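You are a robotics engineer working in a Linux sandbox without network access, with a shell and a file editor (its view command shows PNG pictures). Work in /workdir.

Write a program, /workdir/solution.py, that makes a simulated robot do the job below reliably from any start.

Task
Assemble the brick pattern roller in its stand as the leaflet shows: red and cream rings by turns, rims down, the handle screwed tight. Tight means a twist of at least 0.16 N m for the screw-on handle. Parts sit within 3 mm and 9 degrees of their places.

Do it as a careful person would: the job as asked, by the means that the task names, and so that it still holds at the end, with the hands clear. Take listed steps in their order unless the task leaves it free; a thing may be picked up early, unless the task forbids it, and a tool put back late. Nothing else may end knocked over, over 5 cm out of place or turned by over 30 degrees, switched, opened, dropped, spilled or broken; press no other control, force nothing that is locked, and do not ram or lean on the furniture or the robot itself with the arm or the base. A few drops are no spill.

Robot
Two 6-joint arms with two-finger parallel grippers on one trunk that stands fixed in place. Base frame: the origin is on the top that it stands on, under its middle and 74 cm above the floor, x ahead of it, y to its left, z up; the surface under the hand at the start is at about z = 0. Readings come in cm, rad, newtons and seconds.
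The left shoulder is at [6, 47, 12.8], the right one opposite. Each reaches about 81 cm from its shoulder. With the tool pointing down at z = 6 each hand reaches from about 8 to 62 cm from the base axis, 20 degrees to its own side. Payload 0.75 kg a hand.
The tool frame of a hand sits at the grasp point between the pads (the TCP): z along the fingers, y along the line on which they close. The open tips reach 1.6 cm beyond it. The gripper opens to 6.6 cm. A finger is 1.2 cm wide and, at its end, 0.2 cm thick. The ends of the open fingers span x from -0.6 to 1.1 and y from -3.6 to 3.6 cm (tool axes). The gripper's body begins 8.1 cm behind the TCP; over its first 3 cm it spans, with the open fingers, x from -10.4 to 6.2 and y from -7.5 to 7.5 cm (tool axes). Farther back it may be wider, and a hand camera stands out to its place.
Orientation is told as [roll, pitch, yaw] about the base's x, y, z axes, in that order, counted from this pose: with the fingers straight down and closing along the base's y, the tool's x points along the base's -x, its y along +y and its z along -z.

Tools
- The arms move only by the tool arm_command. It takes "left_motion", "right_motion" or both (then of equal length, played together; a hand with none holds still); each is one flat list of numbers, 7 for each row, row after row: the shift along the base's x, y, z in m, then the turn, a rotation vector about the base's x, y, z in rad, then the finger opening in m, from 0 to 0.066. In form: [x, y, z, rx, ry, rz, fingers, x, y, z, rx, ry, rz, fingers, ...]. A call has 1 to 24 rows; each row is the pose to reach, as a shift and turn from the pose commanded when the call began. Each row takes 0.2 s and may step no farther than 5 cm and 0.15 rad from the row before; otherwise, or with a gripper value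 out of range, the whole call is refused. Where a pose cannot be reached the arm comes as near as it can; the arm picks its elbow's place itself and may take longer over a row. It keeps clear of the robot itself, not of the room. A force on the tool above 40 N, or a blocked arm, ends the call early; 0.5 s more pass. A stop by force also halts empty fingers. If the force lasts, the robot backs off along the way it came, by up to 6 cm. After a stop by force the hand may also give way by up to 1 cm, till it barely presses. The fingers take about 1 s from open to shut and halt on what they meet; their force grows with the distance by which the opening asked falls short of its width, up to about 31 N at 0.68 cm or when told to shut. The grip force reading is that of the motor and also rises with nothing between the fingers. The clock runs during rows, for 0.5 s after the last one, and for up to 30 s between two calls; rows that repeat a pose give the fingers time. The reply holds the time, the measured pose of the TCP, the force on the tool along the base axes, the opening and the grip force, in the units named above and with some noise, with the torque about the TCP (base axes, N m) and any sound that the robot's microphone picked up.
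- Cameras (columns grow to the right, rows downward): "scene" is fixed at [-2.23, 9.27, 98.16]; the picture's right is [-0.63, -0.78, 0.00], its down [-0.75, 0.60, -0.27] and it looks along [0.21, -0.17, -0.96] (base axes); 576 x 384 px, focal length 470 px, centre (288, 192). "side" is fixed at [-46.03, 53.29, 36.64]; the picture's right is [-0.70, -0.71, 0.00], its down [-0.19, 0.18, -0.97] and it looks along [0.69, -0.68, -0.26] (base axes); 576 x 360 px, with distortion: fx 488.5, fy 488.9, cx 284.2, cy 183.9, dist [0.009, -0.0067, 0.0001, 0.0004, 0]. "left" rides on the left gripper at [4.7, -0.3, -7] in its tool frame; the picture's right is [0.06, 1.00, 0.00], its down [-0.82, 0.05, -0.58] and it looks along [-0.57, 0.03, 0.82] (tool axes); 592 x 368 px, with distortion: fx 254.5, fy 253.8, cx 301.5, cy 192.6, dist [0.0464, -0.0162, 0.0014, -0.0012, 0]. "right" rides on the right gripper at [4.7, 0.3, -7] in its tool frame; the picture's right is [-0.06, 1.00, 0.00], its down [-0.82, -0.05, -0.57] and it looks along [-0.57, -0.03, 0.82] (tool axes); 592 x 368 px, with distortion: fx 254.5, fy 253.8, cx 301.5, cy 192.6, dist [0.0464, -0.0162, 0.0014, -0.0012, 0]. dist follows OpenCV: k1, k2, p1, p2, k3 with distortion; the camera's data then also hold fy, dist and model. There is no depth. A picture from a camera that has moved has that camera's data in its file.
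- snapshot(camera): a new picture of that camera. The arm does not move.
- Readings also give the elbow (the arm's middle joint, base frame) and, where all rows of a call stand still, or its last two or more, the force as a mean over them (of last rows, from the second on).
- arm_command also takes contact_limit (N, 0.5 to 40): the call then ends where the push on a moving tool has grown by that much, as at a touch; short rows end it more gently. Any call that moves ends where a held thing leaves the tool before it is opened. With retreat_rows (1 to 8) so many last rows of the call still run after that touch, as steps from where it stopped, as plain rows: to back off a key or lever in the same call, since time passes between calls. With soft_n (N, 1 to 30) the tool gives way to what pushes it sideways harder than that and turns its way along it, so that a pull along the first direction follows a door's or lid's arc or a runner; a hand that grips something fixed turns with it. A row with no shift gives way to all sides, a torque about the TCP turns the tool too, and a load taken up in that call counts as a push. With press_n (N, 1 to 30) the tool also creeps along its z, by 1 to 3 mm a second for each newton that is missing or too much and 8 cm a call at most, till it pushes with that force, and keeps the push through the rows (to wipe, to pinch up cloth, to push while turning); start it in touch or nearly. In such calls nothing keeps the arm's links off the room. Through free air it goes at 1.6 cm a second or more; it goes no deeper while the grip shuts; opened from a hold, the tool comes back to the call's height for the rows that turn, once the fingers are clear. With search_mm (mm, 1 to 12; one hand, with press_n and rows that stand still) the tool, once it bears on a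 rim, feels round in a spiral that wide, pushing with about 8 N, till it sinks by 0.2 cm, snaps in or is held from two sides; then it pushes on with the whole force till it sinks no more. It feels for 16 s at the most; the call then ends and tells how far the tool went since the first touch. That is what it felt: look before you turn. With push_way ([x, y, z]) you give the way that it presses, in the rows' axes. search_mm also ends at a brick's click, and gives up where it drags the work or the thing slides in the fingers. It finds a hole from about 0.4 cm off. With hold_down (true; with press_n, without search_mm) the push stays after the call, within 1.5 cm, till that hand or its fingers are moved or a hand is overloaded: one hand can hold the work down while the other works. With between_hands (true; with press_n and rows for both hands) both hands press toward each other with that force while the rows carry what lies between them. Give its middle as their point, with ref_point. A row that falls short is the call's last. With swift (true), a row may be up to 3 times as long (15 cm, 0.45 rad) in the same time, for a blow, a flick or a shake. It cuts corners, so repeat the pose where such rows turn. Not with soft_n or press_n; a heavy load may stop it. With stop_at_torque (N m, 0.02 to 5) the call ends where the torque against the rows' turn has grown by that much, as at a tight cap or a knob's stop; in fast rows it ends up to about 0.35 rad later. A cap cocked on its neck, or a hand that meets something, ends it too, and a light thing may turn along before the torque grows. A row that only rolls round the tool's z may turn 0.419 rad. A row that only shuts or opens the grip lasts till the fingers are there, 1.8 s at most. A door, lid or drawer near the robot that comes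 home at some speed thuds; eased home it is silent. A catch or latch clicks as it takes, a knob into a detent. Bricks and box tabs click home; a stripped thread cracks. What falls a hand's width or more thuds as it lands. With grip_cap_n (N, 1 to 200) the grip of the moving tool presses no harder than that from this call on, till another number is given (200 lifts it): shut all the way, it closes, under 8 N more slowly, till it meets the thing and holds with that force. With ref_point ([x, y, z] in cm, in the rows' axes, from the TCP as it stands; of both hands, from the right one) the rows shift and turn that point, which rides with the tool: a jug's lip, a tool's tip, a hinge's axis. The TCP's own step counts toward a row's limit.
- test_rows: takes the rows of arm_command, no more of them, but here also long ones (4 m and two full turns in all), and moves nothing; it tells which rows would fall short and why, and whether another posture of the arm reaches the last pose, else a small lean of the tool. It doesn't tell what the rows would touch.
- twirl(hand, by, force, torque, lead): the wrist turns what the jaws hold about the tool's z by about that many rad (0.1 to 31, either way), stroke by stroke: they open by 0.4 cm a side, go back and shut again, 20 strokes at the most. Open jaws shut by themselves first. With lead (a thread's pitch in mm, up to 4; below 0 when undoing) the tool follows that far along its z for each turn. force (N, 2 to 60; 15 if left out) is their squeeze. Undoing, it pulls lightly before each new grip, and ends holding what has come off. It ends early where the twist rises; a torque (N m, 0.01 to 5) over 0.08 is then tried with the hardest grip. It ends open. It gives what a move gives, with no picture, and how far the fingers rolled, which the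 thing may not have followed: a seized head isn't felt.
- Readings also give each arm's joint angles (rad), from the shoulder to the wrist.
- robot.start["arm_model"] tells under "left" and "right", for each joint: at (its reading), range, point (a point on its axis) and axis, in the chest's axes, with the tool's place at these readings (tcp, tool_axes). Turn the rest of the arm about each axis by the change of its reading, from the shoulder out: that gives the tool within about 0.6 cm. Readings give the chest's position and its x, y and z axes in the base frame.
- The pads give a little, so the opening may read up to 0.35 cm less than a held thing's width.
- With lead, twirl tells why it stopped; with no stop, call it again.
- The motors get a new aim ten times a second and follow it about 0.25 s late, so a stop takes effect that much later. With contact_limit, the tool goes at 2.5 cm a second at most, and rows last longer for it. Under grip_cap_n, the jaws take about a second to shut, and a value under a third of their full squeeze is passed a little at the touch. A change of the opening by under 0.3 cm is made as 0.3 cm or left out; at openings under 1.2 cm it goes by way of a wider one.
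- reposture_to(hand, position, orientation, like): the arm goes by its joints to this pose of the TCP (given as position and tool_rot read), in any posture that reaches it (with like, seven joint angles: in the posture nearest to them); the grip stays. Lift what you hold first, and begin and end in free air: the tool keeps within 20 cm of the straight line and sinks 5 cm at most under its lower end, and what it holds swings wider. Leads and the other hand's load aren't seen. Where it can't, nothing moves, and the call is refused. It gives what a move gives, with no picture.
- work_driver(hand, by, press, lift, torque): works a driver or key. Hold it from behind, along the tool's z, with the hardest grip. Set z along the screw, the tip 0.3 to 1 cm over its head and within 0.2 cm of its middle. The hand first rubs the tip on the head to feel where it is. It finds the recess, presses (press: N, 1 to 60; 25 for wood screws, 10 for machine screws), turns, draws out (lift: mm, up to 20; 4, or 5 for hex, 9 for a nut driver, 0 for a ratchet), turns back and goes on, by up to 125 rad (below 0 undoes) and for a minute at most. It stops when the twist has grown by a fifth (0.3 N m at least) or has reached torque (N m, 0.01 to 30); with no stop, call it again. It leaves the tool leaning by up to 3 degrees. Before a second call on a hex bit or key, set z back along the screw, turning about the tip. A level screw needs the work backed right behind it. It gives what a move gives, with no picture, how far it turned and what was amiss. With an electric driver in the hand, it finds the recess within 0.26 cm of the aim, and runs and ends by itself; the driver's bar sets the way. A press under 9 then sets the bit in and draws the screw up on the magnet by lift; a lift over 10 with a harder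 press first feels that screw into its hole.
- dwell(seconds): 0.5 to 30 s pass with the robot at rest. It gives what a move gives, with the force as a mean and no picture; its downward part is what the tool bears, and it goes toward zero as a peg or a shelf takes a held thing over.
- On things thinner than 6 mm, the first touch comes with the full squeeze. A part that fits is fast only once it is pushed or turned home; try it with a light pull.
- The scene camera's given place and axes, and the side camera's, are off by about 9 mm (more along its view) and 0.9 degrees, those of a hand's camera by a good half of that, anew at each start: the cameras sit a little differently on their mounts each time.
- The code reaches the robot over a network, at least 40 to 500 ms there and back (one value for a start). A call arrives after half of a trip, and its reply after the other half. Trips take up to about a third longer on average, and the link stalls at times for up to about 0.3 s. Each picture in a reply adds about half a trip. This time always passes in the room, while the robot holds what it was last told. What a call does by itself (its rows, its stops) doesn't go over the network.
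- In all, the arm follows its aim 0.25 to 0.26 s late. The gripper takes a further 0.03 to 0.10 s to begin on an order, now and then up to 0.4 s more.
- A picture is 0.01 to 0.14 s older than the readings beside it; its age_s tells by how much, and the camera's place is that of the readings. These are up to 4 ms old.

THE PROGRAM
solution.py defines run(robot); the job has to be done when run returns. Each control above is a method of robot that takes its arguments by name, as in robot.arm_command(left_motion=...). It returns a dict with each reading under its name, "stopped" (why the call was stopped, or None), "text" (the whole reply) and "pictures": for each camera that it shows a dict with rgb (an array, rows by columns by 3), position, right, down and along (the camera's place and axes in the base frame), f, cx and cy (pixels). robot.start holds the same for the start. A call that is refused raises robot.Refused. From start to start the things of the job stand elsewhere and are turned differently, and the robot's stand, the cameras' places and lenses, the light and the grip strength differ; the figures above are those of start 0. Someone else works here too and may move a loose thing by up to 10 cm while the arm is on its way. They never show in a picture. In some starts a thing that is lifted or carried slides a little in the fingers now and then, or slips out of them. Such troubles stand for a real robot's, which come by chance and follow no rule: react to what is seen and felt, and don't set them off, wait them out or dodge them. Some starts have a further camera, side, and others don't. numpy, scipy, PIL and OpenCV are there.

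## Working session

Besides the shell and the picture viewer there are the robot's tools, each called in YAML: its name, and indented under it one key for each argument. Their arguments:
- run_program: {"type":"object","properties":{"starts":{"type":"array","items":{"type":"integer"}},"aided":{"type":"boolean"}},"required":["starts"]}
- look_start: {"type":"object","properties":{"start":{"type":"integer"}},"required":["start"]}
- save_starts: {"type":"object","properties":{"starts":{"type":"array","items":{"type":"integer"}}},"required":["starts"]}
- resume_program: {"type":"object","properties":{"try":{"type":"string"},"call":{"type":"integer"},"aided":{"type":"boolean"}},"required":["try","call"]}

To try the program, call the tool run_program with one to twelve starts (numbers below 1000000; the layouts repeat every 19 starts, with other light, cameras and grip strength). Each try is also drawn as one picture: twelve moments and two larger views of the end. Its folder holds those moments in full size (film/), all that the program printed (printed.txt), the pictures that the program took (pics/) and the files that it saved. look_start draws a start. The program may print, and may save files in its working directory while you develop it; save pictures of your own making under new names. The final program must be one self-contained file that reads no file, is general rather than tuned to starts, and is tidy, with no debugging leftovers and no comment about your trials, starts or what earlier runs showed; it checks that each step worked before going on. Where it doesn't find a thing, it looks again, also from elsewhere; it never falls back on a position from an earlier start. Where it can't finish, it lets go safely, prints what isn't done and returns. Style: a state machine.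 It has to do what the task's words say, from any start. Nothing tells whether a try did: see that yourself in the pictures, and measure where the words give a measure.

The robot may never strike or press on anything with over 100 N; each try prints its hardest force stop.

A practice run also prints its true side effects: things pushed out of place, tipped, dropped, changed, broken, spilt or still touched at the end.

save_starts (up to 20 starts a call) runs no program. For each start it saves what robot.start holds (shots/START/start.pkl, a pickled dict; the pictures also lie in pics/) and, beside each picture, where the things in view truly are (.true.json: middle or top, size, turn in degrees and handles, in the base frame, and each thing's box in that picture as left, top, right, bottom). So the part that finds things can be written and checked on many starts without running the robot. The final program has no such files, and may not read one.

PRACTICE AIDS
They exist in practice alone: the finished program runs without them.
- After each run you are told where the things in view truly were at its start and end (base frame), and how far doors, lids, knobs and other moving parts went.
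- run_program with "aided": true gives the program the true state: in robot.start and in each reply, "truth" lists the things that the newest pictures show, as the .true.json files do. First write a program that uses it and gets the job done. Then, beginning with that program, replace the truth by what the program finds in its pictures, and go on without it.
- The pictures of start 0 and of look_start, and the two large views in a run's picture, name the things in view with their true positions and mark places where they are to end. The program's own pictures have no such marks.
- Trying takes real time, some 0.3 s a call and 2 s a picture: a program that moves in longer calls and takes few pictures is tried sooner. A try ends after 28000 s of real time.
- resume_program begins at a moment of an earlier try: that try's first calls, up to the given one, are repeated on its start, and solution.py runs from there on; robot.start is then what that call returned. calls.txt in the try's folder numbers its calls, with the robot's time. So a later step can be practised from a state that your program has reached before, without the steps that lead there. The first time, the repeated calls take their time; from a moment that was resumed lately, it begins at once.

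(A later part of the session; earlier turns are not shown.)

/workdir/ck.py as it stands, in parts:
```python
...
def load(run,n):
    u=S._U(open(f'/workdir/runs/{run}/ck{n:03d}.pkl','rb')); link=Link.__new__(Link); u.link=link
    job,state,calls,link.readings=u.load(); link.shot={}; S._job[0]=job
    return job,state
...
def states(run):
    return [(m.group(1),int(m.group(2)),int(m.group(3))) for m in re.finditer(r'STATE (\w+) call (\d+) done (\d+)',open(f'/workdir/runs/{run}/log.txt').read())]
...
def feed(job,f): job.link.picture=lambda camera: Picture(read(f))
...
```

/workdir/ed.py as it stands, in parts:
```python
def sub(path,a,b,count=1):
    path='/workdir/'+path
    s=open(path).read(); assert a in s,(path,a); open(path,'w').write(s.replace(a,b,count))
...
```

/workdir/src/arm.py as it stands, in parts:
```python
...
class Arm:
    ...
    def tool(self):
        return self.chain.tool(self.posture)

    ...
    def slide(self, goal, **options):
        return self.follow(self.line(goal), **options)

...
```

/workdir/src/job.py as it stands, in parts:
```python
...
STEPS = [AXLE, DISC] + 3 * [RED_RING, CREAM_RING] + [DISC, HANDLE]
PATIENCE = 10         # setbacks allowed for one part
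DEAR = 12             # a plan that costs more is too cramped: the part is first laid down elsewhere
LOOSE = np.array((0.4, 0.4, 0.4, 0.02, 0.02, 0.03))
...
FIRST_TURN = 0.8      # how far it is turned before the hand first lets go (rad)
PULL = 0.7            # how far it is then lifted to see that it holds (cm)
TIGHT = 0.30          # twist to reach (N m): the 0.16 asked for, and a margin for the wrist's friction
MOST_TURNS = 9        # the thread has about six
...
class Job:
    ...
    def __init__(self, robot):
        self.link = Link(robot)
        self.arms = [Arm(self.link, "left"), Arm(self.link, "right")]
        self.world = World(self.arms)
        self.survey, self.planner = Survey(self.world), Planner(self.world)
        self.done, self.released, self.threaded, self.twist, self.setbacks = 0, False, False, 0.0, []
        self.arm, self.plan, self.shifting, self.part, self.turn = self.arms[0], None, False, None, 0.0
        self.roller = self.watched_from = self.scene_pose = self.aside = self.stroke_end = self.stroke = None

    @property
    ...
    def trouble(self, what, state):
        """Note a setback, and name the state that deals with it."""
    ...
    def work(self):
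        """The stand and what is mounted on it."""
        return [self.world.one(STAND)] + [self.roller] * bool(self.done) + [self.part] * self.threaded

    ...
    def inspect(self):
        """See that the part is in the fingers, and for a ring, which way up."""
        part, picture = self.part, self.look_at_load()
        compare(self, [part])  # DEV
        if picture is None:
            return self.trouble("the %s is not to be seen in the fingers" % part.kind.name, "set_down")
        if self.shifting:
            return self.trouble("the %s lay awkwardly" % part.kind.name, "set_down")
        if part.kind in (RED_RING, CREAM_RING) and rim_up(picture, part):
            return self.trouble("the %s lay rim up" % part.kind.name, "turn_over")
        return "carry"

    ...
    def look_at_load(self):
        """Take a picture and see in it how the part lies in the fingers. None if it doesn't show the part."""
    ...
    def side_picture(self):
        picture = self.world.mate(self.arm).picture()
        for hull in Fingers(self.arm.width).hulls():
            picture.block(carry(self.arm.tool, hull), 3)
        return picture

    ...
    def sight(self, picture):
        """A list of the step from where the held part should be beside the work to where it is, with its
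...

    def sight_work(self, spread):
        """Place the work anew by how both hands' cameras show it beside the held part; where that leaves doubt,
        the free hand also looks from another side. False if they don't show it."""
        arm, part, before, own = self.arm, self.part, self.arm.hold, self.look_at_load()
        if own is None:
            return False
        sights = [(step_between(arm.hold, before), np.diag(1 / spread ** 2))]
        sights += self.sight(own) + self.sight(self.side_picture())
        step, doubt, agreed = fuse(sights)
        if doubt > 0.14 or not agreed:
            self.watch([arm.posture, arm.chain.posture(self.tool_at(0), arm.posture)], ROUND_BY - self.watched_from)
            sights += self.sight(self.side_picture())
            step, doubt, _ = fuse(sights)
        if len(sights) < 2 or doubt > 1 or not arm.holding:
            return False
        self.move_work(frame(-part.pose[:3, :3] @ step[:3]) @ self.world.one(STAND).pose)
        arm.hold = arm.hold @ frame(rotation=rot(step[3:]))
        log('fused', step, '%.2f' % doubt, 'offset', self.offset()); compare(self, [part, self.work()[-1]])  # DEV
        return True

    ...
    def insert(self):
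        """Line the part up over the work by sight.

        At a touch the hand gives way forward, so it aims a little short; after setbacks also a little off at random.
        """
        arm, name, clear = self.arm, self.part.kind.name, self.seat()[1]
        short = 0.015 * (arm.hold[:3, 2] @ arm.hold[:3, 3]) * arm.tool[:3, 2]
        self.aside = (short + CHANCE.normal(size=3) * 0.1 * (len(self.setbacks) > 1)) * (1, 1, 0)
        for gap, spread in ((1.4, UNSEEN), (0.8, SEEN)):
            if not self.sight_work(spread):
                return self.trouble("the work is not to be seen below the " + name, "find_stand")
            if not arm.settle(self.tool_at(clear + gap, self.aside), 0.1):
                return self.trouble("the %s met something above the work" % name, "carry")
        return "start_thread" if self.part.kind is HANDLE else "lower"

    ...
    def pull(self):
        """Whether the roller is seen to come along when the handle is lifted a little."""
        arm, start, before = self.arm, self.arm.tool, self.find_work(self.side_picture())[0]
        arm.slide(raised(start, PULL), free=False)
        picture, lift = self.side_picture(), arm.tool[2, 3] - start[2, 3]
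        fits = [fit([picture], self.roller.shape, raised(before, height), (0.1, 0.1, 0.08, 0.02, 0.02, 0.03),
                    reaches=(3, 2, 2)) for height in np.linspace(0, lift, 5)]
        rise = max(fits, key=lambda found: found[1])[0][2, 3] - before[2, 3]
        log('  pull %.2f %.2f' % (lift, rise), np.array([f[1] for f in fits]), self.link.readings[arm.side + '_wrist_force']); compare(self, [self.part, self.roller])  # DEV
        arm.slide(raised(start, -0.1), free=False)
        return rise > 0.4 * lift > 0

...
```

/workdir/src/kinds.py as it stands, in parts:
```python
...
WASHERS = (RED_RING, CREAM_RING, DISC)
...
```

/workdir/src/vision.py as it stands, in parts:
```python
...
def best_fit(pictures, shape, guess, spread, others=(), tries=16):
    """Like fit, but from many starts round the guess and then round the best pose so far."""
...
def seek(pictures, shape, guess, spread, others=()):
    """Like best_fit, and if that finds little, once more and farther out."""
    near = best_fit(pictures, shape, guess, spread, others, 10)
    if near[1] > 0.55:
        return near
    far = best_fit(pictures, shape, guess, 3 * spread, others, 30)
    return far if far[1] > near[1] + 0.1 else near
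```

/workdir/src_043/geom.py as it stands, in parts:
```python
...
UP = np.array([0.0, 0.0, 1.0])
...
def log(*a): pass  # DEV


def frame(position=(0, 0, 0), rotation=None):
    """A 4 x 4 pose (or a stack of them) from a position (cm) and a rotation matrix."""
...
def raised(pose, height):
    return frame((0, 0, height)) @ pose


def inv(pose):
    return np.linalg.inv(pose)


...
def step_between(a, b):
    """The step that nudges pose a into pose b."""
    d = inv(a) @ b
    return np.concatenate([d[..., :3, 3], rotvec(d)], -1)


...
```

```bash
cd /workdir; sed -n 272,375p src/job.py; cat t24.py; cat stunt.py; cat ed.py
```

```text
        if picture is None:
            return self.trouble("the %s is not to be seen in the fingers" % part.kind.name, "set_down")
        if self.shifting:
            return self.trouble("the %s lay awkwardly" % part.kind.name, "set_down")
        if part.kind in (RED_RING, CREAM_RING) and rim_up(picture, part):
            return self.trouble("the %s lay rim up" % part.kind.name, "turn_over")
        return "carry"

    def turn_over(self):
        """Pass the ring to the other hand, which takes it from its far side."""
        giver, ring = self.arm, self.part
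        plan, offer = self.planner.passing(giver)
        if not (np.isfinite(plan.cost) and self.park(plan.arm) and self.world.travel(giver, offer) and giver.holding):
            return self.trouble("the %s could not be held out" % ring.kind.name, "set_down")
        ring.pose = giver.tool @ giver.hold @ OVERTURNED
        failure, self.arm = self.reach(plan), giver
        if failure:
            return self.trouble("the %s could not be passed on" % ring.kind.name, "set_down")
        self.let_go()
        self.arm, plan.arm.load = plan.arm, ring
        return "inspect"

    def look_at_load(self):
        """Take a picture and see in it how the part lies in the fingers. None if it doesn't show the part."""
        arm, part = self.arm, self.part
        picture = arm.picture()
        arm.square_up()
        pose, support, _ = seek([picture], part.shape, arm.tool @ arm.hold, np.repeat((0.2, 0.05), 3))
        log('in hand %.2f' % support, step_between(arm.hold, inv(arm.tool) @ pose), 'width', arm.width)  # DEV
        if support < 0.5: show('hand', picture, (part.shape, pose))  # DEV
        if support < 0.3 or not arm.holding:
            return None
        part.pose, arm.hold = pose, inv(arm.tool) @ pose
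        return picture

    def set_down(self):
        """Lay the held part on a free place, from which it can be taken to the work if there is one."""
        if self.lay_aside():
            return "choose"
        return self.trouble("the %s could not be laid down" % self.part.kind.name, "set_down")

    def lay_aside(self):
        arm, part, routes = self.arm, self.part, self.planner.spots(self.part)
        costs, postures = self.planner.route(arm, routes)
        costs += 0.05 * apart(routes[1], part.pose)
        options = []
        for route in CHANCE.permutation(np.flatnonzero(costs < costs.min() + 4))[:80]:
            part.pose = routes[1, route]
            onward = self.planner.transfer(part, HOLDS[part.kind], self.routes())
            options.append((costs[route] + min(onward.cost, 100), route))
        log('spots', routes.shape[1], len(options), sorted(options)[:3], routes[1, min(options)[1]][:3, 2:].T if options else '')  # DEV
        if not (options and self.park(self.world.mate(arm)) and self.world.travel(arm, postures[0, min(options)[1]])):
            return False
        self.look_at_load()
        part.pose = routes[1, min(options)[1]]
        arm.slide(part.pose @ inv(arm.hold), free=False)
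        self.let_go()
        return True

    def let_go(self):
        self.arm.load = None
        self.arm.grip(self.arm.grasp.opening)
        self.arm.back_off(4)

    # Putting it on

    def carry(self):
        """Take the part to above the work, and the other hand to where it can watch."""
        arm, routes = self.arm, self.routes()
        costs, postures = self.planner.route(arm, routes)
        log('route', costs.min())  # DEV
        if costs.min() > DEAR:
            return self.trouble("the %s can't be put on as it is held" % self.part.kind.name, "set_down")
        self.turn = yaw_of(inv(self.seat()[0]) @ routes[1, costs.argmin()])
        above = postures[0, costs.argmin()]
        near = np.abs(above - arm.posture).max() < 0.5
        if not ((near or self.park(self.world.mate(arm))) and self.world.travel(arm, above)):
            return self.trouble("the way to the stand is blocked", "find_stand")
        self.watch(postures[:, costs.argmin()])
        return "insert"

    def watch(self, postures, round_by=0.0):
        """Take the free hand to where it sees the work from the side, clear of some postures of the other."""
        watcher, (seat, clear) = self.world.mate(self.arm), self.seat()
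        wish = (0, 0.5, 0, 24) + CHANCE.normal(size=4) * (0.15, 0.15, 0.3, 1) * (len(self.setbacks) > 1)
        posture = self.world.viewpoint(watcher, raised(seat, clear - 1)[:3, 3], wish, round_by, floor=7, other=postures)
        watcher.opening, self.watched_from = OPEN, round_by
        if posture is not None and np.abs(posture - watcher.posture).max() > 0.1:
            self.world.travel(watcher, posture)

    def side_picture(self):
        picture = self.world.mate(self.arm).picture()
        for hull in Fingers(self.arm.width).hulls():
            picture.block(carry(self.arm.tool, hull), 3)
        return picture

    def find_work(self, picture):
        """Fit the roller, or the bare stand, in one picture: its pose, its support and its information."""
        stand, screen = self.world.one(STAND), (self.part.shape, self.part.pose)
        whole = stand.shape.joined(self.roller.shape, SOCKET_FLOOR) if self.done else stand.shape
        pose, support, information = seek([picture], whole, stand.pose, LOOSE, [screen])
        log('  work %.2f' % support, step_between(stand.pose, pose))  # DEV
        self.shown = [(whole, pose, [screen])]  # DEV
        if self.done:
from ck import *
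import cv2,time
run='046_start5017'; n=[n for s,n,d in states(run) if s=='carry'][0]
job,_=load(run,n); arm=job.arm
print('lean',np.degrees(np.arccos(-arm.hold[2,2])), arm.hold[:3,3])
def pic(k):
    feed(job,f'/workdir/runs/045_start5017/pics/{k:03d}_right.json'); return arm.picture()
spread=np.repeat((0.2,0.05),3)
for k in (89,170):
    pose,s,_=seek([pic(k)],AXLE.shape,arm.tool@arm.hold,spread); arm.hold=inv(arm.tool)@pose; print(k,round(s,2),inv(arm.hold)[:3,3])
for k in (170,186,195,209,233,251,280,288,293):
    p=pic(k); guess=arm.tool@arm.hold
    pose,s,_=seek([p],AXLE.shape,guess,spread)
    t=time.time()
    F=[best_fit([p],AXLE.shape,guess@frame(h*UP),spread,tries=4) for h in np.arange(-4.5,2.1,0.5)]
    b=max(F,key=lambda f:f[1])
    print(k,'seek %.2f'%s,step_between(guess,pose)[:3],np.array([f[1] for f in F]).round(2),step_between(guess,b[0]),'%.1fs'%(time.time()-t))
def stunts(job, state):
    if job.done >= 1 and state == 'choose':
        return 'finish'
def sub(path,a,b,count=1):
    path='/workdir/'+path
    s=open(path).read(); assert a in s,(path,a); open(path,'w').write(s.replace(a,b,count))
def between(path,a,b,new):
    """replace from the start of a up to (not including) b; b=None: to the end"""
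    path='/workdir/'+path
    s=open(path).read(); i=s.index(a); j=s.index(b,i) if b else len(s); open(path,'w').write(s[:i]+new+s[j:])
```

```bash
cd /workdir; cat src/vision.py; cat devtail.py | head -150
```

```text
from shapes import *

WOOD, RED, CREAM, GREEN, BLACK, STEEL, WHITE = range(7)
CHANCE = np.random.default_rng(0)


def ramp(value, low, high):
    return np.clip((value - low) / (high - low), 0, 1)


class Picture:
    """A camera picture with its pose in the base frame.

    In a search, things count in full up to near cm from the camera, and less beyond.
    """

    def __init__(self, data, near=28.0):
        self.data, self.near, rgb = data, near, data["rgb"].astype(np.float32)
        self.rgb = data["rgb"]  # DEV
        self.size = np.array(rgb.shape[1::-1])
        self.focal, self.centre = np.array([data["f"], data.get("fy", data["f"])]), np.array([data["cx"], data["cy"]])
        self.distortion = data.get("dist", np.zeros(5))
        self.pose = frame(data["position"], axes_from(data["along"], data["right"]))
        self.tone = cv2.GaussianBlur((rgb / 255) ** 0.7, (0, 0), 0.7)
        self.grain = max(0.003, np.median(np.linalg.norm(self.tone[:, 2:] - self.tone[:, :-2], axis=2)) * 0.6)
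        self.free = np.pad(np.ones(np.array(rgb.shape[:2]) - 8, np.uint8), 4)
        red, green, blue = np.moveaxis(np.log(cv2.GaussianBlur(rgb, (0, 0), 0.9) + 6), 2, 0)
        redness, warmth = red - green, red - blue
        self.redness = redness.astype(np.float16)
        light = np.maximum(red, green) - np.percentile(green, 85)
        self.colours = (255 * np.stack([
            ramp(warmth, 0.4, 0.55) * ramp(redness, 0.9, 0.7) * ramp(redness, 0.0, 0.1),
            ramp(redness, 0.6, 0.9),
            ramp(light, -0.8, -0.4) * ramp(warmth, 0.65, 0.5) * ramp(warmth, 0.0, 0.1),
            ramp(green - blue, 0.08, 0.17) * ramp(redness, 0.12, 0.03) * ramp(light, -0.25, -0.55),
            ramp(light, -0.7, -1.1) * ramp(np.abs(warmth), 0.55, 0.35) * ramp(2 * green - red - blue, 0.4, 0.25),
            ramp(np.abs(warmth), 1.0, 0.4) * ramp(light, -2.0, -1.6),
            ramp(light, -0.8, -0.4) * ramp(np.abs(warmth), 0.4, 0.25) * ramp(redness, -0.1, -0.03)], -1)).astype(np.uint8)

    def suits(self, index, colour):
        """How well (0 to 1) some pixels suit a colour."""
        return self.colours[index + (colour,)] / 255

    def project(self, points):
        """Pixels of points given in the camera's frame."""
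        depth = np.maximum(points[..., 2], 1e-3)
        x, y = np.clip(points[..., 0] / depth, -1.7, 1.7), np.clip(points[..., 1] / depth, -1.7, 1.7)
        k1, k2, p1, p2, k3 = self.distortion
        r = x * x + y * y
        gain = 1 + r * (k1 + r * (k2 + r * k3)) + 2 * (p1 * y + p2 * x)
        return np.stack([x * gain + p2 * r, y * gain + p1 * r], -1) * self.focal + self.centre

    def index(self, pixels):
        column, row = np.moveaxis(np.clip(pixels + 0.5, 0, self.size - 1).astype(int), -1, 0)
        return row, column

    def block(self, points, margin):
        """Leave out the pixels behind the hull of some points of the base frame."""
        hull = cv2.convexHull(self.project(carry(inv(self.pose), points)).round().astype(np.int32))
        cv2.fillConvexPoly(self.free, hull, 0)
        cv2.polylines(self.free, [hull], True, 0, 2 * margin + 1)

    def nearest_edges(self, pixels, normals, reach):
        """How far along each normal the likeliest edge lies (px), and how clear it is (0 to 1)."""
        offsets = np.arange(-reach - 1, reach + 1.01, 0.5)
        line = pixels[:, None] + offsets[None, :, None] * normals[:, None]
        beside = (normals[:, ::-1] * (-1, 1))[:, None]
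        profile = sum(cv2.remap(self.tone, (line + k * beside).astype(np.float32), None, cv2.INTER_LINEAR,
                                borderMode=cv2.BORDER_REPLICATE) for k in (-1, 0, 1)) / 3
        slope = np.linalg.norm(profile[:, 2:] - profile[:, :-2], axis=2)
        inner, offsets = slope[:, 1:-1], offsets[2:-2]
        peaks = (inner >= slope[:, :-2]) & (inner > slope[:, 2:])
        merit = peaks * inner / (inner + 4 * self.grain) * np.exp(-0.5 * (offsets / (0.6 * reach)) ** 2)
        best, rows = merit.argmax(1), np.arange(len(pixels))
        before, top, after = (slope[rows, best + k] for k in range(3))
        shift = 0.25 * (before - after) / np.minimum(before - 2 * top + after, -1e-9)
        clear = (merit[rows, best] > 0) * top ** 2 / (top ** 2 + (3 * self.grain) ** 2)
        return offsets[best] + np.clip(shift, -0.25, 0.25), clear


class Pattern:
    """A rough outline for searching: spots where a colour on the inside meets something else on the outside.

    A row holds a point, the outline's direction there, how far the outline bulges out from the point, how
    deep the colour goes in, and the colour.
    """

    def __init__(self, *rows):
        self.rows = np.vstack(rows)

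    def placed(self, pose):
        return np.hstack([carry(pose, self.rows[:, :3]), self.rows[:, 3:6] @ pose[:3, :3].T, self.rows[:, 6:]])

    def score(self, pictures, poses, gap, others=()):
        """How well (0 to 1) the pictures show the pattern at each pose, sampled gap cm to both sides of it."""
        bulge, depth, colour = self.rows[:, 6:7], self.rows[:, 7:8], self.rows[:, 8].astype(int)
        total, count = np.full(len(poses), 0.05), np.full(len(poses), 0.2)
        for picture in pictures:
            for start in range(0, len(poses), 2000):
                part = slice(start, start + 2000)
                local = inv(picture.pose) @ poses[part]
                turn = np.swapaxes(local[:, :3, :3], 1, 2)
                points = self.rows[:, :3] @ turn + local[:, None, :3, 3]
                outward = np.cross(points, self.rows[:, 3:6] @ turn)
                outward /= np.linalg.norm(outward, axis=2, keepdims=True)
                inside = picture.index(picture.project(points + outward * (bulge - np.minimum(gap, depth))))
                outside = picture.index(picture.project(points + outward * (bulge + gap)))
                seen = picture.free[inside] & picture.free[outside]
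                for other, place in others:
                    to_other = inv(place) @ picture.pose
                    seen &= ~other.hides(carry(to_other, points.reshape(-1, 3)), to_other[:3, 3]).reshape(seen.shape)
                contrast = np.where(colour == WOOD, np.maximum(picture.redness[inside] - picture.redness[outside], 0) ** 2,
                                    ((picture.tone[inside] - picture.tone[outside]) ** 2).sum(2))
                weight = (picture.near / np.maximum(picture.near, norm(local[:, :3, 3]))) ** 2
                match = np.sqrt(picture.suits(inside, colour) * contrast / (contrast + 0.012))
                total[part] += weight * (seen * match).mean(1)
                count[part] += weight * seen.mean(1)
        return (total / count) ** 2

    def polish(self, pictures, pose, spread, gaps, tries=300):
        """The best pose near a guess, by drawing ever closer round the best of many tries; with its score."""
        middle, scatter = np.zeros(6), np.diag(np.square(spread))
        for gap in gaps:
            steps = CHANCE.multivariate_normal(middle, scatter, tries)
            scores = self.score(pictures, nudge(pose, steps), gap)
            best = steps[np.argsort(-scores)[:max(12, tries // 25)]]
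            middle, scatter = best.mean(0), np.cov(best.T) + 0.1 * scatter
        pose = nudge(pose, middle)
        return pose, self.score(pictures, pose[None], gaps[-1])[0]


def loop_rows(radius, z, bulge, depth, colour, count, way=1):
    angle = np.linspace(0, 2 * np.pi, count, endpoint=False)
    return [(radius * c, radius * s, z, -way * s, way * c, 0, bulge, depth, colour)
            for c, s in zip(np.cos(angle), np.sin(angle))]


def line_rows(a, b, bulge, depth, colour, count):
    a, b = np.array(a, float), np.array(b, float)
    return [(*(a + (b - a) * (k + 0.5) / count), *unit(b - a), bulge, depth, colour) for k in range(count)]


def rod_rows(z0, z1, half, colour, count):
    return sum((line_rows((0, 0, a), (0, 0, b), half, 0.8 * half, colour, count) for a, b in ((z0, z1), (z1, z0))), [])


def plate_rows(half_x, half_y, z, bulge, depth, colour, count):
    corners = [(half_x, -half_y, z), (half_x, half_y, z), (-half_x, half_y, z), (-half_x, -half_y, z)]
    return sum((line_rows(corners[k - 1], corners[k], bulge, depth, colour, count) for k in range(4)), [])


def edge_terms(picture, shape, pose, reach, others):
    """For a shape's visible edges: how a step of its pose moves them (px), how far off they are, how clear
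    they are and how much they count."""
    local = inv(picture.pose) @ pose
    points, tangents, weights = shape.outline(inv(local)[:3, 3])
    near = carry(local, points)
    pixels = picture.project(near)
    seen = (picture.free[picture.index(pixels)] > 0) & (near[:, 2] > 2)
    for other, place in others:
        seen &= ~other.hides(carry(inv(place) @ pose, points), (inv(place) @ picture.pose)[:3, 3], 0.08)
    if not seen.any():
        return np.zeros((0, 9))
    points, tangents, weights, near, pixels = (a[seen] for a in (points, tangents, weights, near, pixels))
    slopes = np.stack([picture.project(near + 1e-3 * axis) - pixels for axis in local[:3, :3].T], -1) / 1e-3
    along = (slopes @ tangents[..., None])[..., 0]
    length = np.linalg.norm(along, axis=1) + 1e-9
    normals = along[:, ::-1] * (1, -1) / length[:, None]
    offsets, clear = picture.nearest_edges(pixels, normals, reach)
    pull = (normals[:, None] @ slopes)[:, 0]
    picture.drawn = pixels  # DEV
    return np.column_stack([pull, np.cross(points, pull), offsets, clear,
                            weights * np.minimum(1, length * shape.spacing / 3)])


def fit(pictures, shape, guess, spread, others=(), reaches=(6, 4, 3, 2, 2), start=None):
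    """Pull a shape's edges onto those in the pictures, from a guess that is good to about spread (cm, rad).

    Gives the pose, the share of its edges that the pictures bear out, and its information matrix.
    """
    pose, prior = guess if start is None else start, np.diag(1 / np.square(spread))
    for reach in reaches:
        terms = np.vstack([edge_terms(picture, shape, pose, reach, others) for picture in pictures])
        pull, offsets, clear, weights = terms[:, :6], terms[:, 6], terms[:, 7], terms[:, 8]
        step, back = np.zeros(6), step_between(pose, guess)
        for _ in range(4):
            trust = weights * clear / (1 + (3 * (offsets - pull @ step) / reach) ** 2)
            information = pull.T @ (pull * trust[:, None]) + prior
            step = np.linalg.solve(information, pull.T @ (trust * offsets) + prior @ back)
        pose = nudge(pose, step)
    borne = weights * clear * np.exp(-0.5 * ((offsets - pull @ step) / 0.8) ** 2)
    return pose, borne.sum() / (weights.sum() + 3), information


def best_fit(pictures, shape, guess, spread, others=(), tries=16):
    """Like fit, but from many starts round the guess and then round the best pose so far."""
    best = fit(pictures, shape, guess, spread, others)
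    for k in range(tries):
        start = nudge(guess if k < tries / 2 else best[0], CHANCE.normal(size=6) * spread * (1 if k < tries / 2 else 0.5))
        found = fit(pictures, shape, guess, spread, others, (8, 5, 3, 2), start)
        best = max(best, found, key=lambda item: item[1] - 0.004 * np.sum((step_between(guess, item[0]) / spread) ** 2))
    return fit(pictures, shape, guess, spread, others, (3, 2, 2), best[0])


def seek(pictures, shape, guess, spread, others=()):
    """Like best_fit, and if that finds little, once more and farther out."""
    near = best_fit(pictures, shape, guess, spread, others, 10)
    if near[1] > 0.55:
        return near
    far = best_fit(pictures, shape, guess, 3 * spread, others, 30)
    return far if far[1] > near[1] + 0.1 else near

# ---------------------------------------------------------------- development tail
import pickle as _pk, time as _time, traceback as _tb, os as _os, io as _io
np.set_printoptions(precision=3, suppress=True, linewidth=220, legacy='1.25')
_log = open('log.txt', 'w'); _job = [None]; _t0 = _time.time(); _n = [0]; _calls = [0]
def log(*a):
    j = _job[0]
    print('%.0f' % (j.link.readings['t'] if j else 0), *[str(x).replace('array', '').replace('\n', '') for x in a], file=_log, flush=True)
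def dump(name, obj): _pk.dump(obj, open(name + '.pkl', 'wb'))
def compare(job, things=None):
    for t in things or job.world.things:
        key = {'red ring': 'red pattern', 'cream ring': 'cream pattern', 'axle': 'roller axle'}.get(t.kind.name, t.kind.name)
        c = carry(t.pose, [(0, 0, t.kind.height / 2)])[0]
        m = [x for x in job.link.shot.get('truth') or [] if key in x['name']] + ([] if things else [x for x in job.link.robot.start.get('truth') or [] if key in x['name']])
        if m:
            x = min(m, key=lambda x: norm(x['centre'] - c))
            log('  truth', t.kind.name, np.round(x['centre'], 2), 'err', np.round(c - x['centre'], 2), 'yaw %.1f err %.1f' % (x['yaw'], np.degrees(wrap(yaw_of(t.pose) - np.radians(x['yaw']), QUARTER))), 'tilt %.1f/%s' % (np.degrees(tilt_of(t.pose)), x['tilt']))
_last = [None]
def null_merit(job):
    kind, (seat, clear), w, out = STEPS[job.done], job.seat(), job.roller, []
    for h in np.arange(0, clear + 0.3, 0.2):
        p, s, _ = fit([_last[0]], kind.shape, seat @ upright(0, 0, h, 0), (0.04, 0.04, 0.15, 0.025, 0.025, 0.1), [(w.shape, w.pose)], (4, 3, 2, 2))
        out.append(1.5 * s + 0.5 * kind.pattern.score([_last[0]], p[None], 0.35, [(w.shape, w.pose)])[0])
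    log('null', kind.name, '%.2f %.2f' % (out[0], max(out)), 0.2 * int(np.argmax(out)))
def truths(job, *keys):
    T = (job.link.shot if keys else job.link.readings).get('truth') or []
    if T: log('  T', [(x['centre'], x['yaw'], x['tilt']) for x in T if any(k in x['name'] for k in keys or ('handle', 'roller stand', 'roller axle'))])
def show(tag, picture, *items):
    im = cv2.resize(((picture.rgb / 255) ** 0.75 * 255).astype(np.uint8), None, fx=2, fy=2, interpolation=cv2.INTER_CUBIC)
    for shape, pose, *others in items:
        picture.drawn = np.zeros((0, 2)); edge_terms(picture, shape, pose, 2, others[0] if others else ())
        for u, v in picture.drawn: cv2.circle(im, (int(2 * u + 1), int(2 * v + 1)), 1, (0, 255, 255), -1)
    if tag == 'sight': dump('s%03d' % (_n[0] + 1), dict(rgb=picture.rgb, pose=picture.pose, free=np.packbits(picture.free), f=picture.focal[0], fy=picture.focal[1], cx=picture.centre[0], cy=picture.centre[1], dist=picture.distortion, PIC=1, items=[(i[0].pieces, i[1]) for i in items]))
    _n[0] += 1; cv2.imwrite('o%03d_%s.jpg' % (_n[0], tag.replace(' ', '_')), im[..., ::-1]); log('  pic', _n[0], tag)
_G = globals()
class _P(_pk.Pickler):
    def persistent_id(self, o):
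        if isinstance(o, Link): return 'LINK'
        if isinstance(o, Kind) or (isinstance(o, type) and _G.get(o.__name__) is o and o.__module__ == Job.__module__):
            return next(k for k, v in _G.items() if v is o)
class _U(_pk.Unpickler):
    def persistent_load(self, k): return self.link if k == 'LINK' else _G[k]
def stunt(job, state):
    if _os.path.exists('/workdir/stunt.py'):
        if 'stunts' not in _G: exec(open('/workdir/stunt.py').read(), _G)
        return stunts(job, state) or state
    return state
def checkpoint(job, state):
    log('STATE', state, 'call', _calls[0], 'done', job.done)
    with open('ck%03d.pkl' % _calls[0], 'wb') as f: _P(f).dump((job, state, _calls[0], {k: v for k, v in job.link.readings.items() if k != 'pictures'}))
class _Counted:
    def __init__(s, robot): s._r = robot
    def __getattr__(s, k):
        v = getattr(s._r, k)
        if k in ('start', 'Refused'): return v
        def f(**a):
            _calls[0] += 1
            return v(**a)
        return f
_init = Job.__init__
def _init2(self, robot):
    _job[0] = None; _init(self, robot); _job[0] = self
Job.__init__ = _init2
_run = run
def run(robot):
    robot = _Counted(robot)
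    try:
        if robot.start.get('t', 9) > 1:
            path, *rest = open('/workdir/resume.txt').read().split()
            u = _U(open('/workdir/runs/' + path, 'rb')); u.link = Link(robot)
            job, state, _calls[0], u.link.readings = u.load(); _job[0] = job
            if _os.path.exists('/workdir/patch.py'): exec(open('/workdir/patch.py').read(), _G, dict(job=job, robot=robot))
            if rest != ['none']: job.run(rest[0] if rest else state)
        else: _run(robot)
    except Exception: print('CRASH', _tb.format_exc()[-500:]); log(_tb.format_exc().replace('\n', ' | '))
    finally: log('real time %.0f cpu %.0f mem %d' % (_time.time() - _t0, _time.process_time(), __import__('resource').getrusage(0).ru_maxrss // 1024))
_call = Link.call
def _call2(self, control, **k):
    r = _call(self, control, **k)
    extra = [l for l in self.readings['text'].split('\n') if l.strip() and not l.startswith(('t:', 'head pan', 'left_', 'right_', 'chest', 'left joints allow', 'right joints allow', 'hardest press', 'stops '))]
    if extra: log('  TEXT', control, ' / '.join(extra)[:600])
    return r
Link.call = _call2
_raw = []; _send = Arm.send
def _send2(self, aims, **k):
    q0, a0 = self.reading, self.aim; r = _send(self, aims, **k)
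    _raw.append((self.side, a0, q0, np.array(aims), self.reading, self.load is not None, r, self.link.readings[self.side + '_wrist_force'], self.link.readings[self.side + '_moment'])); dump('raw', _raw)
    return r
Arm.send = _send2
```

```bash
cd /workdir; cp -r src src_046; cat > /tmp/e1.py <<'EOF'
from ed import *
sub('src/job.py', '''PATIENCE = 10         # setbacks allowed for one part
''', '''PATIENCE = 16         # setbacks allowed for one part,
SAME_HOLD = 6         # and with one hold of it, before it is laid down and taken anew
''')
sub('src/job.py', '''PULL = 0.7            # how far it is then lifted to see that it holds (cm)
''', '''PULL = 0.45           # how far at least it is then lifted to see that it holds (cm)
''')
sub('src/job.py', '''        self.arm, self.plan, self.shifting, self.part, self.turn = self.arms[0], None, False, None, 0.0
''', '''        self.arm, self.plan, self.shifting, self.part, self.turn = self.arms[0], None, False, None, 0.0
        self.setbacks_when_taken = 0
''')
sub('src/job.py', '''        part, picture = self.part, self.look_at_load()
        compare''', '''        part, picture, self.setbacks_when_taken = self.part, self.look_at_load(), len(self.setbacks)
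        compare''')
sub('src/job.py', '''        pose, support, _ = seek([picture], part.shape, arm.tool @ arm.hold, np.repeat((0.2, 0.05), 3))
''', '''        guess, spread = arm.tool @ arm.hold, np.repeat((0.2, 0.05), 3)
        pose, support, _ = seek([picture], part.shape, guess, spread)
        if support < 0.65 and part.kind not in WASHERS:    # a long part may have slid far along its axis
            slid = max((best_fit([picture], part.shape, guess @ frame(share * part.kind.height * UP), spread, tries=4)
                        for share in np.linspace(-0.3, 0.15, 14)), key=lambda found: found[1])
            log('slid? %.2f %.2f' % (support, slid[1]), step_between(guess, slid[0]))  # DEV
            pose, support = slid[:2] if slid[1] > support + 0.1 else (pose, support)
''')
sub('src/job.py', '''        if costs.min() > DEAR:
            return self.trouble("the %s can't''', '''        if costs.min() > DEAR or len(self.setbacks) >= self.setbacks_when_taken + SAME_HOLD:
            return self.trouble("the %s can't''')
sub('src/job.py', '''    def sight_work(self, spread):
        """Place the work anew by how both hands' cameras show it beside the held part; where that leaves doubt,
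        the free hand also looks from another side. False if they don't show it."""
        arm, part, before, own = self.arm, self.part, self.arm.hold, self.look_at_load()
        if own is None:
            return False
        sights = [(step_between(arm.hold, before), np.diag(1 / spread ** 2))]
        sights += self.sight(own) + self.sight(self.side_picture())
''', '''    def sight_work(self, expectation, own):
        """Place the work anew from what is expected, the holding hand's own picture and one from the free hand;
        where that leaves doubt, the free hand also looks from another side. False if they don't show the work."""
        arm, part = self.arm, self.part
        sights = [expectation] + self.sight(own) + self.sight(self.side_picture())
''')
sub('src/job.py', '''            if not self.sight_work(spread):
''', '''            before, own = arm.hold, self.look_at_load()
            if own is None:
                return self.trouble("the %s is not to be seen in the fingers" % name, "set_down")
            if not self.sight_work((step_between(arm.hold, before), np.diag(1 / spread ** 2)), own):
''')
sub('src/job.py', '''        arm.slide(raised(start, PULL), free=False)
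        picture, lift''', '''        for height in (0.7, 1.0, 1.3):
            if arm.tool[2, 3] - start[2, 3] < PULL:
                arm.slide(raised(start, height), free=False)
        picture, lift''')
EOF
python /tmp/e1.py; python build.py; cat src/planner.py; grep -h "pull " runs/04[13]_*/log.txt | cut -c1-90 | head -40
```

```text
2086 lines
from survey import *

APPROACH = 6.0
LIFT = 4.5

# A way to take a part: the hand, its kind of hold, the part's pose in the tool's frame, and the posture to start from.
Plan = namedtuple("Plan", "cost arm grasp hold posture part")


class Holds:
    """The ways to hold a kind of part: its poses in the tool's frame, and what speaks against each.

    The hand comes from above, turned about the part's axis and leaning about the line on which the fingers
    close (camera side down); it meets the axis at a height on the part, depth cm behind the fingertips. A
    square part is best taken by its flats. For a round one, the height is that of the fingertips' lower corners.
    """

    def __init__(self, width, turns, leans, heights, depth, best_lean, square=True):
        turn, lean, height = combinations(np.arange(turns) * 2 * np.pi / turns, np.radians(leans), heights)
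        self.width, self.opening, self.square = width, min(OPEN, width + 2.4), square
        self.costs = np.abs(lean - np.radians(best_lean)) * 3 + 0.3 * np.abs(height - heights[0])
        if square:
            self.costs += 5 * np.abs(np.sin(2 * turn))
        else:
            height = height + 0.49 * np.abs(np.sin(lean)) + depth * np.cos(lean)
        self.poses = frame(TIP - depth * UP) @ inv(frame(np.outer(height, UP), about_z(turn) @ about_y(-lean) @ DOWNWARD))

    def fits(self, width, hold):
        """Whether the fingers' opening is that of the part in a hold, or turned flat from it."""
        across = np.abs(hold[1, :2]).sum() if self.square else 1
        return self.width - 0.45 < width < self.width * across + 0.25


HOLDS = {kind: Holds(2 * kind.radius, 24, np.arange(-20, 51, 10), [0.15], 0.35, 20, square=False) for kind in WASHERS}
HOLDS[AXLE] = Holds(1.4, 16, np.arange(-90, 91, 5), [8.0, 9.5, 11.0], 0.8, 20)
HOLDS[HANDLE] = Holds(2.2, 4, np.arange(-100, 101, 5), [3.6], 1.3, 10)
SHIFTING_HOLDS = {**HOLDS, AXLE: Holds(2.15, 16, np.r_[-130:-50:10, 60:140:10], [3.2], 0.8, 90)}
TURNING_HOLDS = Holds(2.2, 1, np.arange(-50, 51, 5), [3.8], 1.3, 0)


class Planner:
    """Chooses hands, holds and postures."""

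    def __init__(self, world):
        self.world = world

    def along(self, arm, tools, opening, ignore=(), other=PARKED):
        """For tool poses [station, way]: the postures, and the cost of going through each way's stations."""
        postures, costs = self.world.rate(arm, tools, opening, ignore=ignore, other=[other])
        jumps = np.abs(np.diff(postures, axis=0)).max((0, 2), initial=0)
        return postures, np.where(jumps < 1.5, costs.mean(0) + costs.max(0), np.inf)

    def taking(self, arm, thing, grasp, other=PARKED):
        """Postures and costs for coming up to a part, taking it and lifting it."""
        tools = thing.pose @ inv(grasp.poses)
        stations = np.array([tools @ frame(-APPROACH * UP), tools, raised(tools, LIFT)])
        postures, costs = self.along(arm, stations, grasp.opening, other=other)
        return postures, costs + grasp.costs

    def putting(self, arm, thing, grasp, holds, routes):
        """Postures [station, route, hold] and costs [route, hold] for taking a part along routes [station, route]."""
        tools = routes[:, :, None] @ inv(holds)
        postures, costs = self.along(arm, tools.reshape(len(routes), -1, 4, 4), grasp.opening, (thing,))
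        return postures.reshape(*tools.shape[:3], 6), costs.reshape(tools.shape[1:3])

    def transfer(self, thing, grasp, routes=None):
        """The best way to take a part, so that it can go along one of the routes if some are given."""
        plans = []
        for arm in self.world.arms:
            postures, costs = self.taking(arm, thing, grasp)
            able = np.isfinite(costs)
            if able.any() and routes is not None:
                costs[able] += self.putting(arm, thing, grasp, grasp.poses[able], routes)[1].min(0)
            plans.append(Plan(costs.min(), arm, grasp, grasp.poses[costs.argmin()], postures[0, costs.argmin()], thing))
        return min(plans, key=lambda plan: plan.cost)

    def route(self, arm, routes):
        """The costs of the routes for the part that an arm holds, and the postures [station, route] on them."""
        postures, costs = self.putting(arm, arm.load, arm.grasp, arm.hold[None], routes)
        return costs[:, 0], postures[:, :, 0]

    def passing(self, giver):
        """The best way to pass a ring to the other hand, which takes it from its far side: that hand's plan, and
        the giver's posture."""
        ring, grasp, taker, options = giver.load, giver.grasp, self.world.mate(giver), []
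        x, y, z, turn = combinations((24, 30), (-10, 0, 10), (22, 28), np.arange(12) * np.pi / 6)
        poses = frame(np.column_stack([x, y, z]), about(0, np.copysign(QUARTER, taker.chain.shoulder[1])) @ about_z(turn))
        prices, offers = self.route(giver, poses[None])
        for k in np.argsort(prices)[:24]:
            postures, costs = self.taking(taker, Thing(ring.kind, poses[k] @ OVERTURNED), grasp, offers[0, k])
            best = costs.argmin()
            plan = Plan(prices[k] + costs[best], taker, grasp, grasp.poses[best], postures[0, best], ring)
            options.append((plan, offers[0, k]))
        return min(options, key=lambda option: option[0].cost)

    def spots(self, thing):
        """Routes [station, route] down to the free, level places where a part can be laid down."""
        kind, world = thing.kind, self.world
        region = (10, world.one(LEAFLET).pose[0, 3] - 5, world.middle[1] - 36, world.middle[1] + 42)
        poses = places(region, 4.0, [0], np.arange(12) * np.pi / 6)
        if kind is AXLE or (kind is HANDLE and tilt_of(thing.pose) > 1):
            poses = np.vstack([poses @ lying(0) @ upright(0, 0, 0, turn) for turn in np.arange(16) * QUARTER / 4])
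        core = carry(poses, np.outer(np.linspace(0, kind.height, 4), UP))
        around = (kind.radius + 1) * np.r_[np.eye(3)[:2], -np.eye(3)[:2]]
        ground = world.ground(core[:, :, None] + around).reshape(len(poses), -1)
        poses[:, 2, 3] += ground[:, 0] + 0.15
        room = np.min([t.shape.distance(carry(inv(t.pose), core.reshape(-1, 3) + UP)).reshape(len(poses), -1).min(1)
                       for t in world.things if t is not thing and t.kind is not BOARD], 0)
        poses = poses[(np.ptp(ground, axis=1) < 0.1) & (room > kind.radius + 3)]
        return np.array([raised(poses, LIFT + 2), poses])

    def strokes(self, handle):
        """The best way to turn the handle: a plan, the handle's yaw at which a stroke ends, and a stroke's length."""
        grasp, ends, options = TURNING_HOLDS, np.arange(24) * np.pi / 12, []
        for arm, length in itertools.product(self.world.arms, (QUARTER, 2 * QUARTER)):
            stations = [(0, turn) for turn in np.arange(0, length + 0.01, QUARTER / 3)] + [(APPROACH, length)]
            routes = np.array([raised(upright(*handle.pose[:3, 3], ends + turn), height) for height, turn in stations])
            postures, costs = self.putting(arm, handle, grasp, grasp.poses, routes)
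            costs += 2 * grasp.costs + np.pi / length
            route, hold = np.unravel_index(costs.argmin(), costs.shape)
            plan = Plan(costs.min(), arm, grasp, grasp.poses[hold], postures[-1, route, hold], handle)
            options.append((plan, ends[route], length))
        return min(options, key=lambda option: option[0].cost)
699   pull 1.14 1.11 [0.564 0.534 0.54  0.694 0.697] [-1.4, -5.2, -9.8]
490   pull 0.25 0.18 [0.506 0.561 0.56  0.562 0.56 ] [-4.7, -11.7, -9.7]
532   pull 0.65 0.70 [0.52  0.518 0.479 0.619 0.63 ] [-0.8, -1.0, -9.9]
570   pull 0.60 0.53 [0.511 0.509 0.241 0.672 0.671] [0.6, 0.2, -9.6]
555   pull 0.18 0.02 [0.658 0.656 0.656 0.656 0.652] [-3.7, -7.6, -9.0]
580   pull 0.23 0.04 [0.632 0.633 0.633 0.63  0.625] [-4.6, -10.6, -8.9]
615   pull 0.15 0.17 [0.672 0.675 0.677 0.679 0.68 ] [-3.9, -7.7, -9.2]
582   pull 0.64 0.53 [0.568 0.555 0.55  0.699 0.697] [-0.5, -2.4, -10.8]
582   pull 0.29 0.29 [0.553 0.554 0.56  0.562 0.563] [0.5, 0.7, -9.2]
602   pull 1.19 1.18 [0.488 0.48  0.496 0.615 0.622] [-4.4, -9.6, -8.2]
524   pull 0.63 0.70 [0.504 0.527 0.529 0.688 0.731] [-0.6, -1.2, -9.0]
620   pull 0.54 0.56 [0.54  0.513 0.694 0.699 0.703] [0.8, 0.8, -9.7]
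628   pull 0.58 0.51 [0.54  0.541 0.413 0.731 0.728] [-0.7, -0.9, -9.7]
483   pull 0.25 0.24 [0.704 0.707 0.707 0.707 0.708] [-5.5, -13.2, -11.1]
574   pull 0.70 0.65 [0.495 0.496 0.701 0.705 0.706] [-1.5, -2.2, -9.4]
797   pull 0.76 0.59 [0.544 0.543 0.671 0.675 0.669] [-1.6, -3.7, -9.1]
645   pull 0.41 0.23 [0.563 0.572 0.577 0.577 0.574] [-4.1, -9.3, -9.0]
580   pull 0.63 0.67 [0.412 0.41  0.414 0.197 0.524] [-0.8, -2.2, -9.4]
582   pull 0.69 0.51 [0.561 0.548 0.66  0.661 0.659] [-1.4, -3.7, -9.2]
661   pull 0.64 0.53 [0.559 0.556 0.552 0.67  0.665] [-0.1, -1.8, -9.2]
651   pull 0.62 0.52 [0.511 0.491 0.673 0.682 0.682] [0.3, 0.0, -9.1]
608   pull 0.71 0.71 [0.51  0.506 0.623 0.629 0.636] [0.4, -0.1, -9.1]
532   pull 0.94 0.94 [0.56  0.492 0.493 0.692 0.698] [-1.4, -2.6, -8.3]
555   pull 0.67 0.72 [0.478 0.459 0.421 0.618 0.626] [-1.9, -5.6, -9.9]
```

```bash
cd /workdir; export OMP_NUM_THREADS=1; cat > t25.py <<'EOF'
from ck import *
import time
run='046_start5017'; n=[n for s,n,d in states(run) if s=='carry'][0]
job,_=load(run,n); arm=job.arm
for k in (89,170,186,195,209,233,251,280,288,293):
    feed(job,f'/workdir/runs/045_start5017/pics/{k:03d}_right.json')
    t=time.time(); p=job.look_at_load(); print(k,p is not None,inv(arm.hold)[:3,3].round(2),'%.1fs'%(time.time()-t))
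EOF
python t25.py 2>&1 | tail -20
cat > stunt.py <<'EOF'
_seen = set()
def stunts(job, state):
    if state == 'carry' and job.done in (0, 2, 8) and job.done not in _seen:
        _seen.add(job.done); job.setbacks += ['pretended'] * 6
EOF
```

```text
89 True [-0.36 -0.01  8.95] 0.1s
170 True [-0.34 -0.01  8.94] 0.1s
186 True [-0.3  -0.01 11.97] 0.7s
195 True [-0.36 -0.02 11.95] 0.1s
209 True [-0.31 -0.02 11.96] 0.1s
233 True [-0.31 -0.   11.95] 0.1s
251 True [-0.23 -0.02 11.97] 0.1s
280 True [-0.12 -0.   11.96] 0.1s
288 True [-0.28 -0.02 12.03] 0.1s
293 True [-0.35 -0.01 12.02] 0.1s
```

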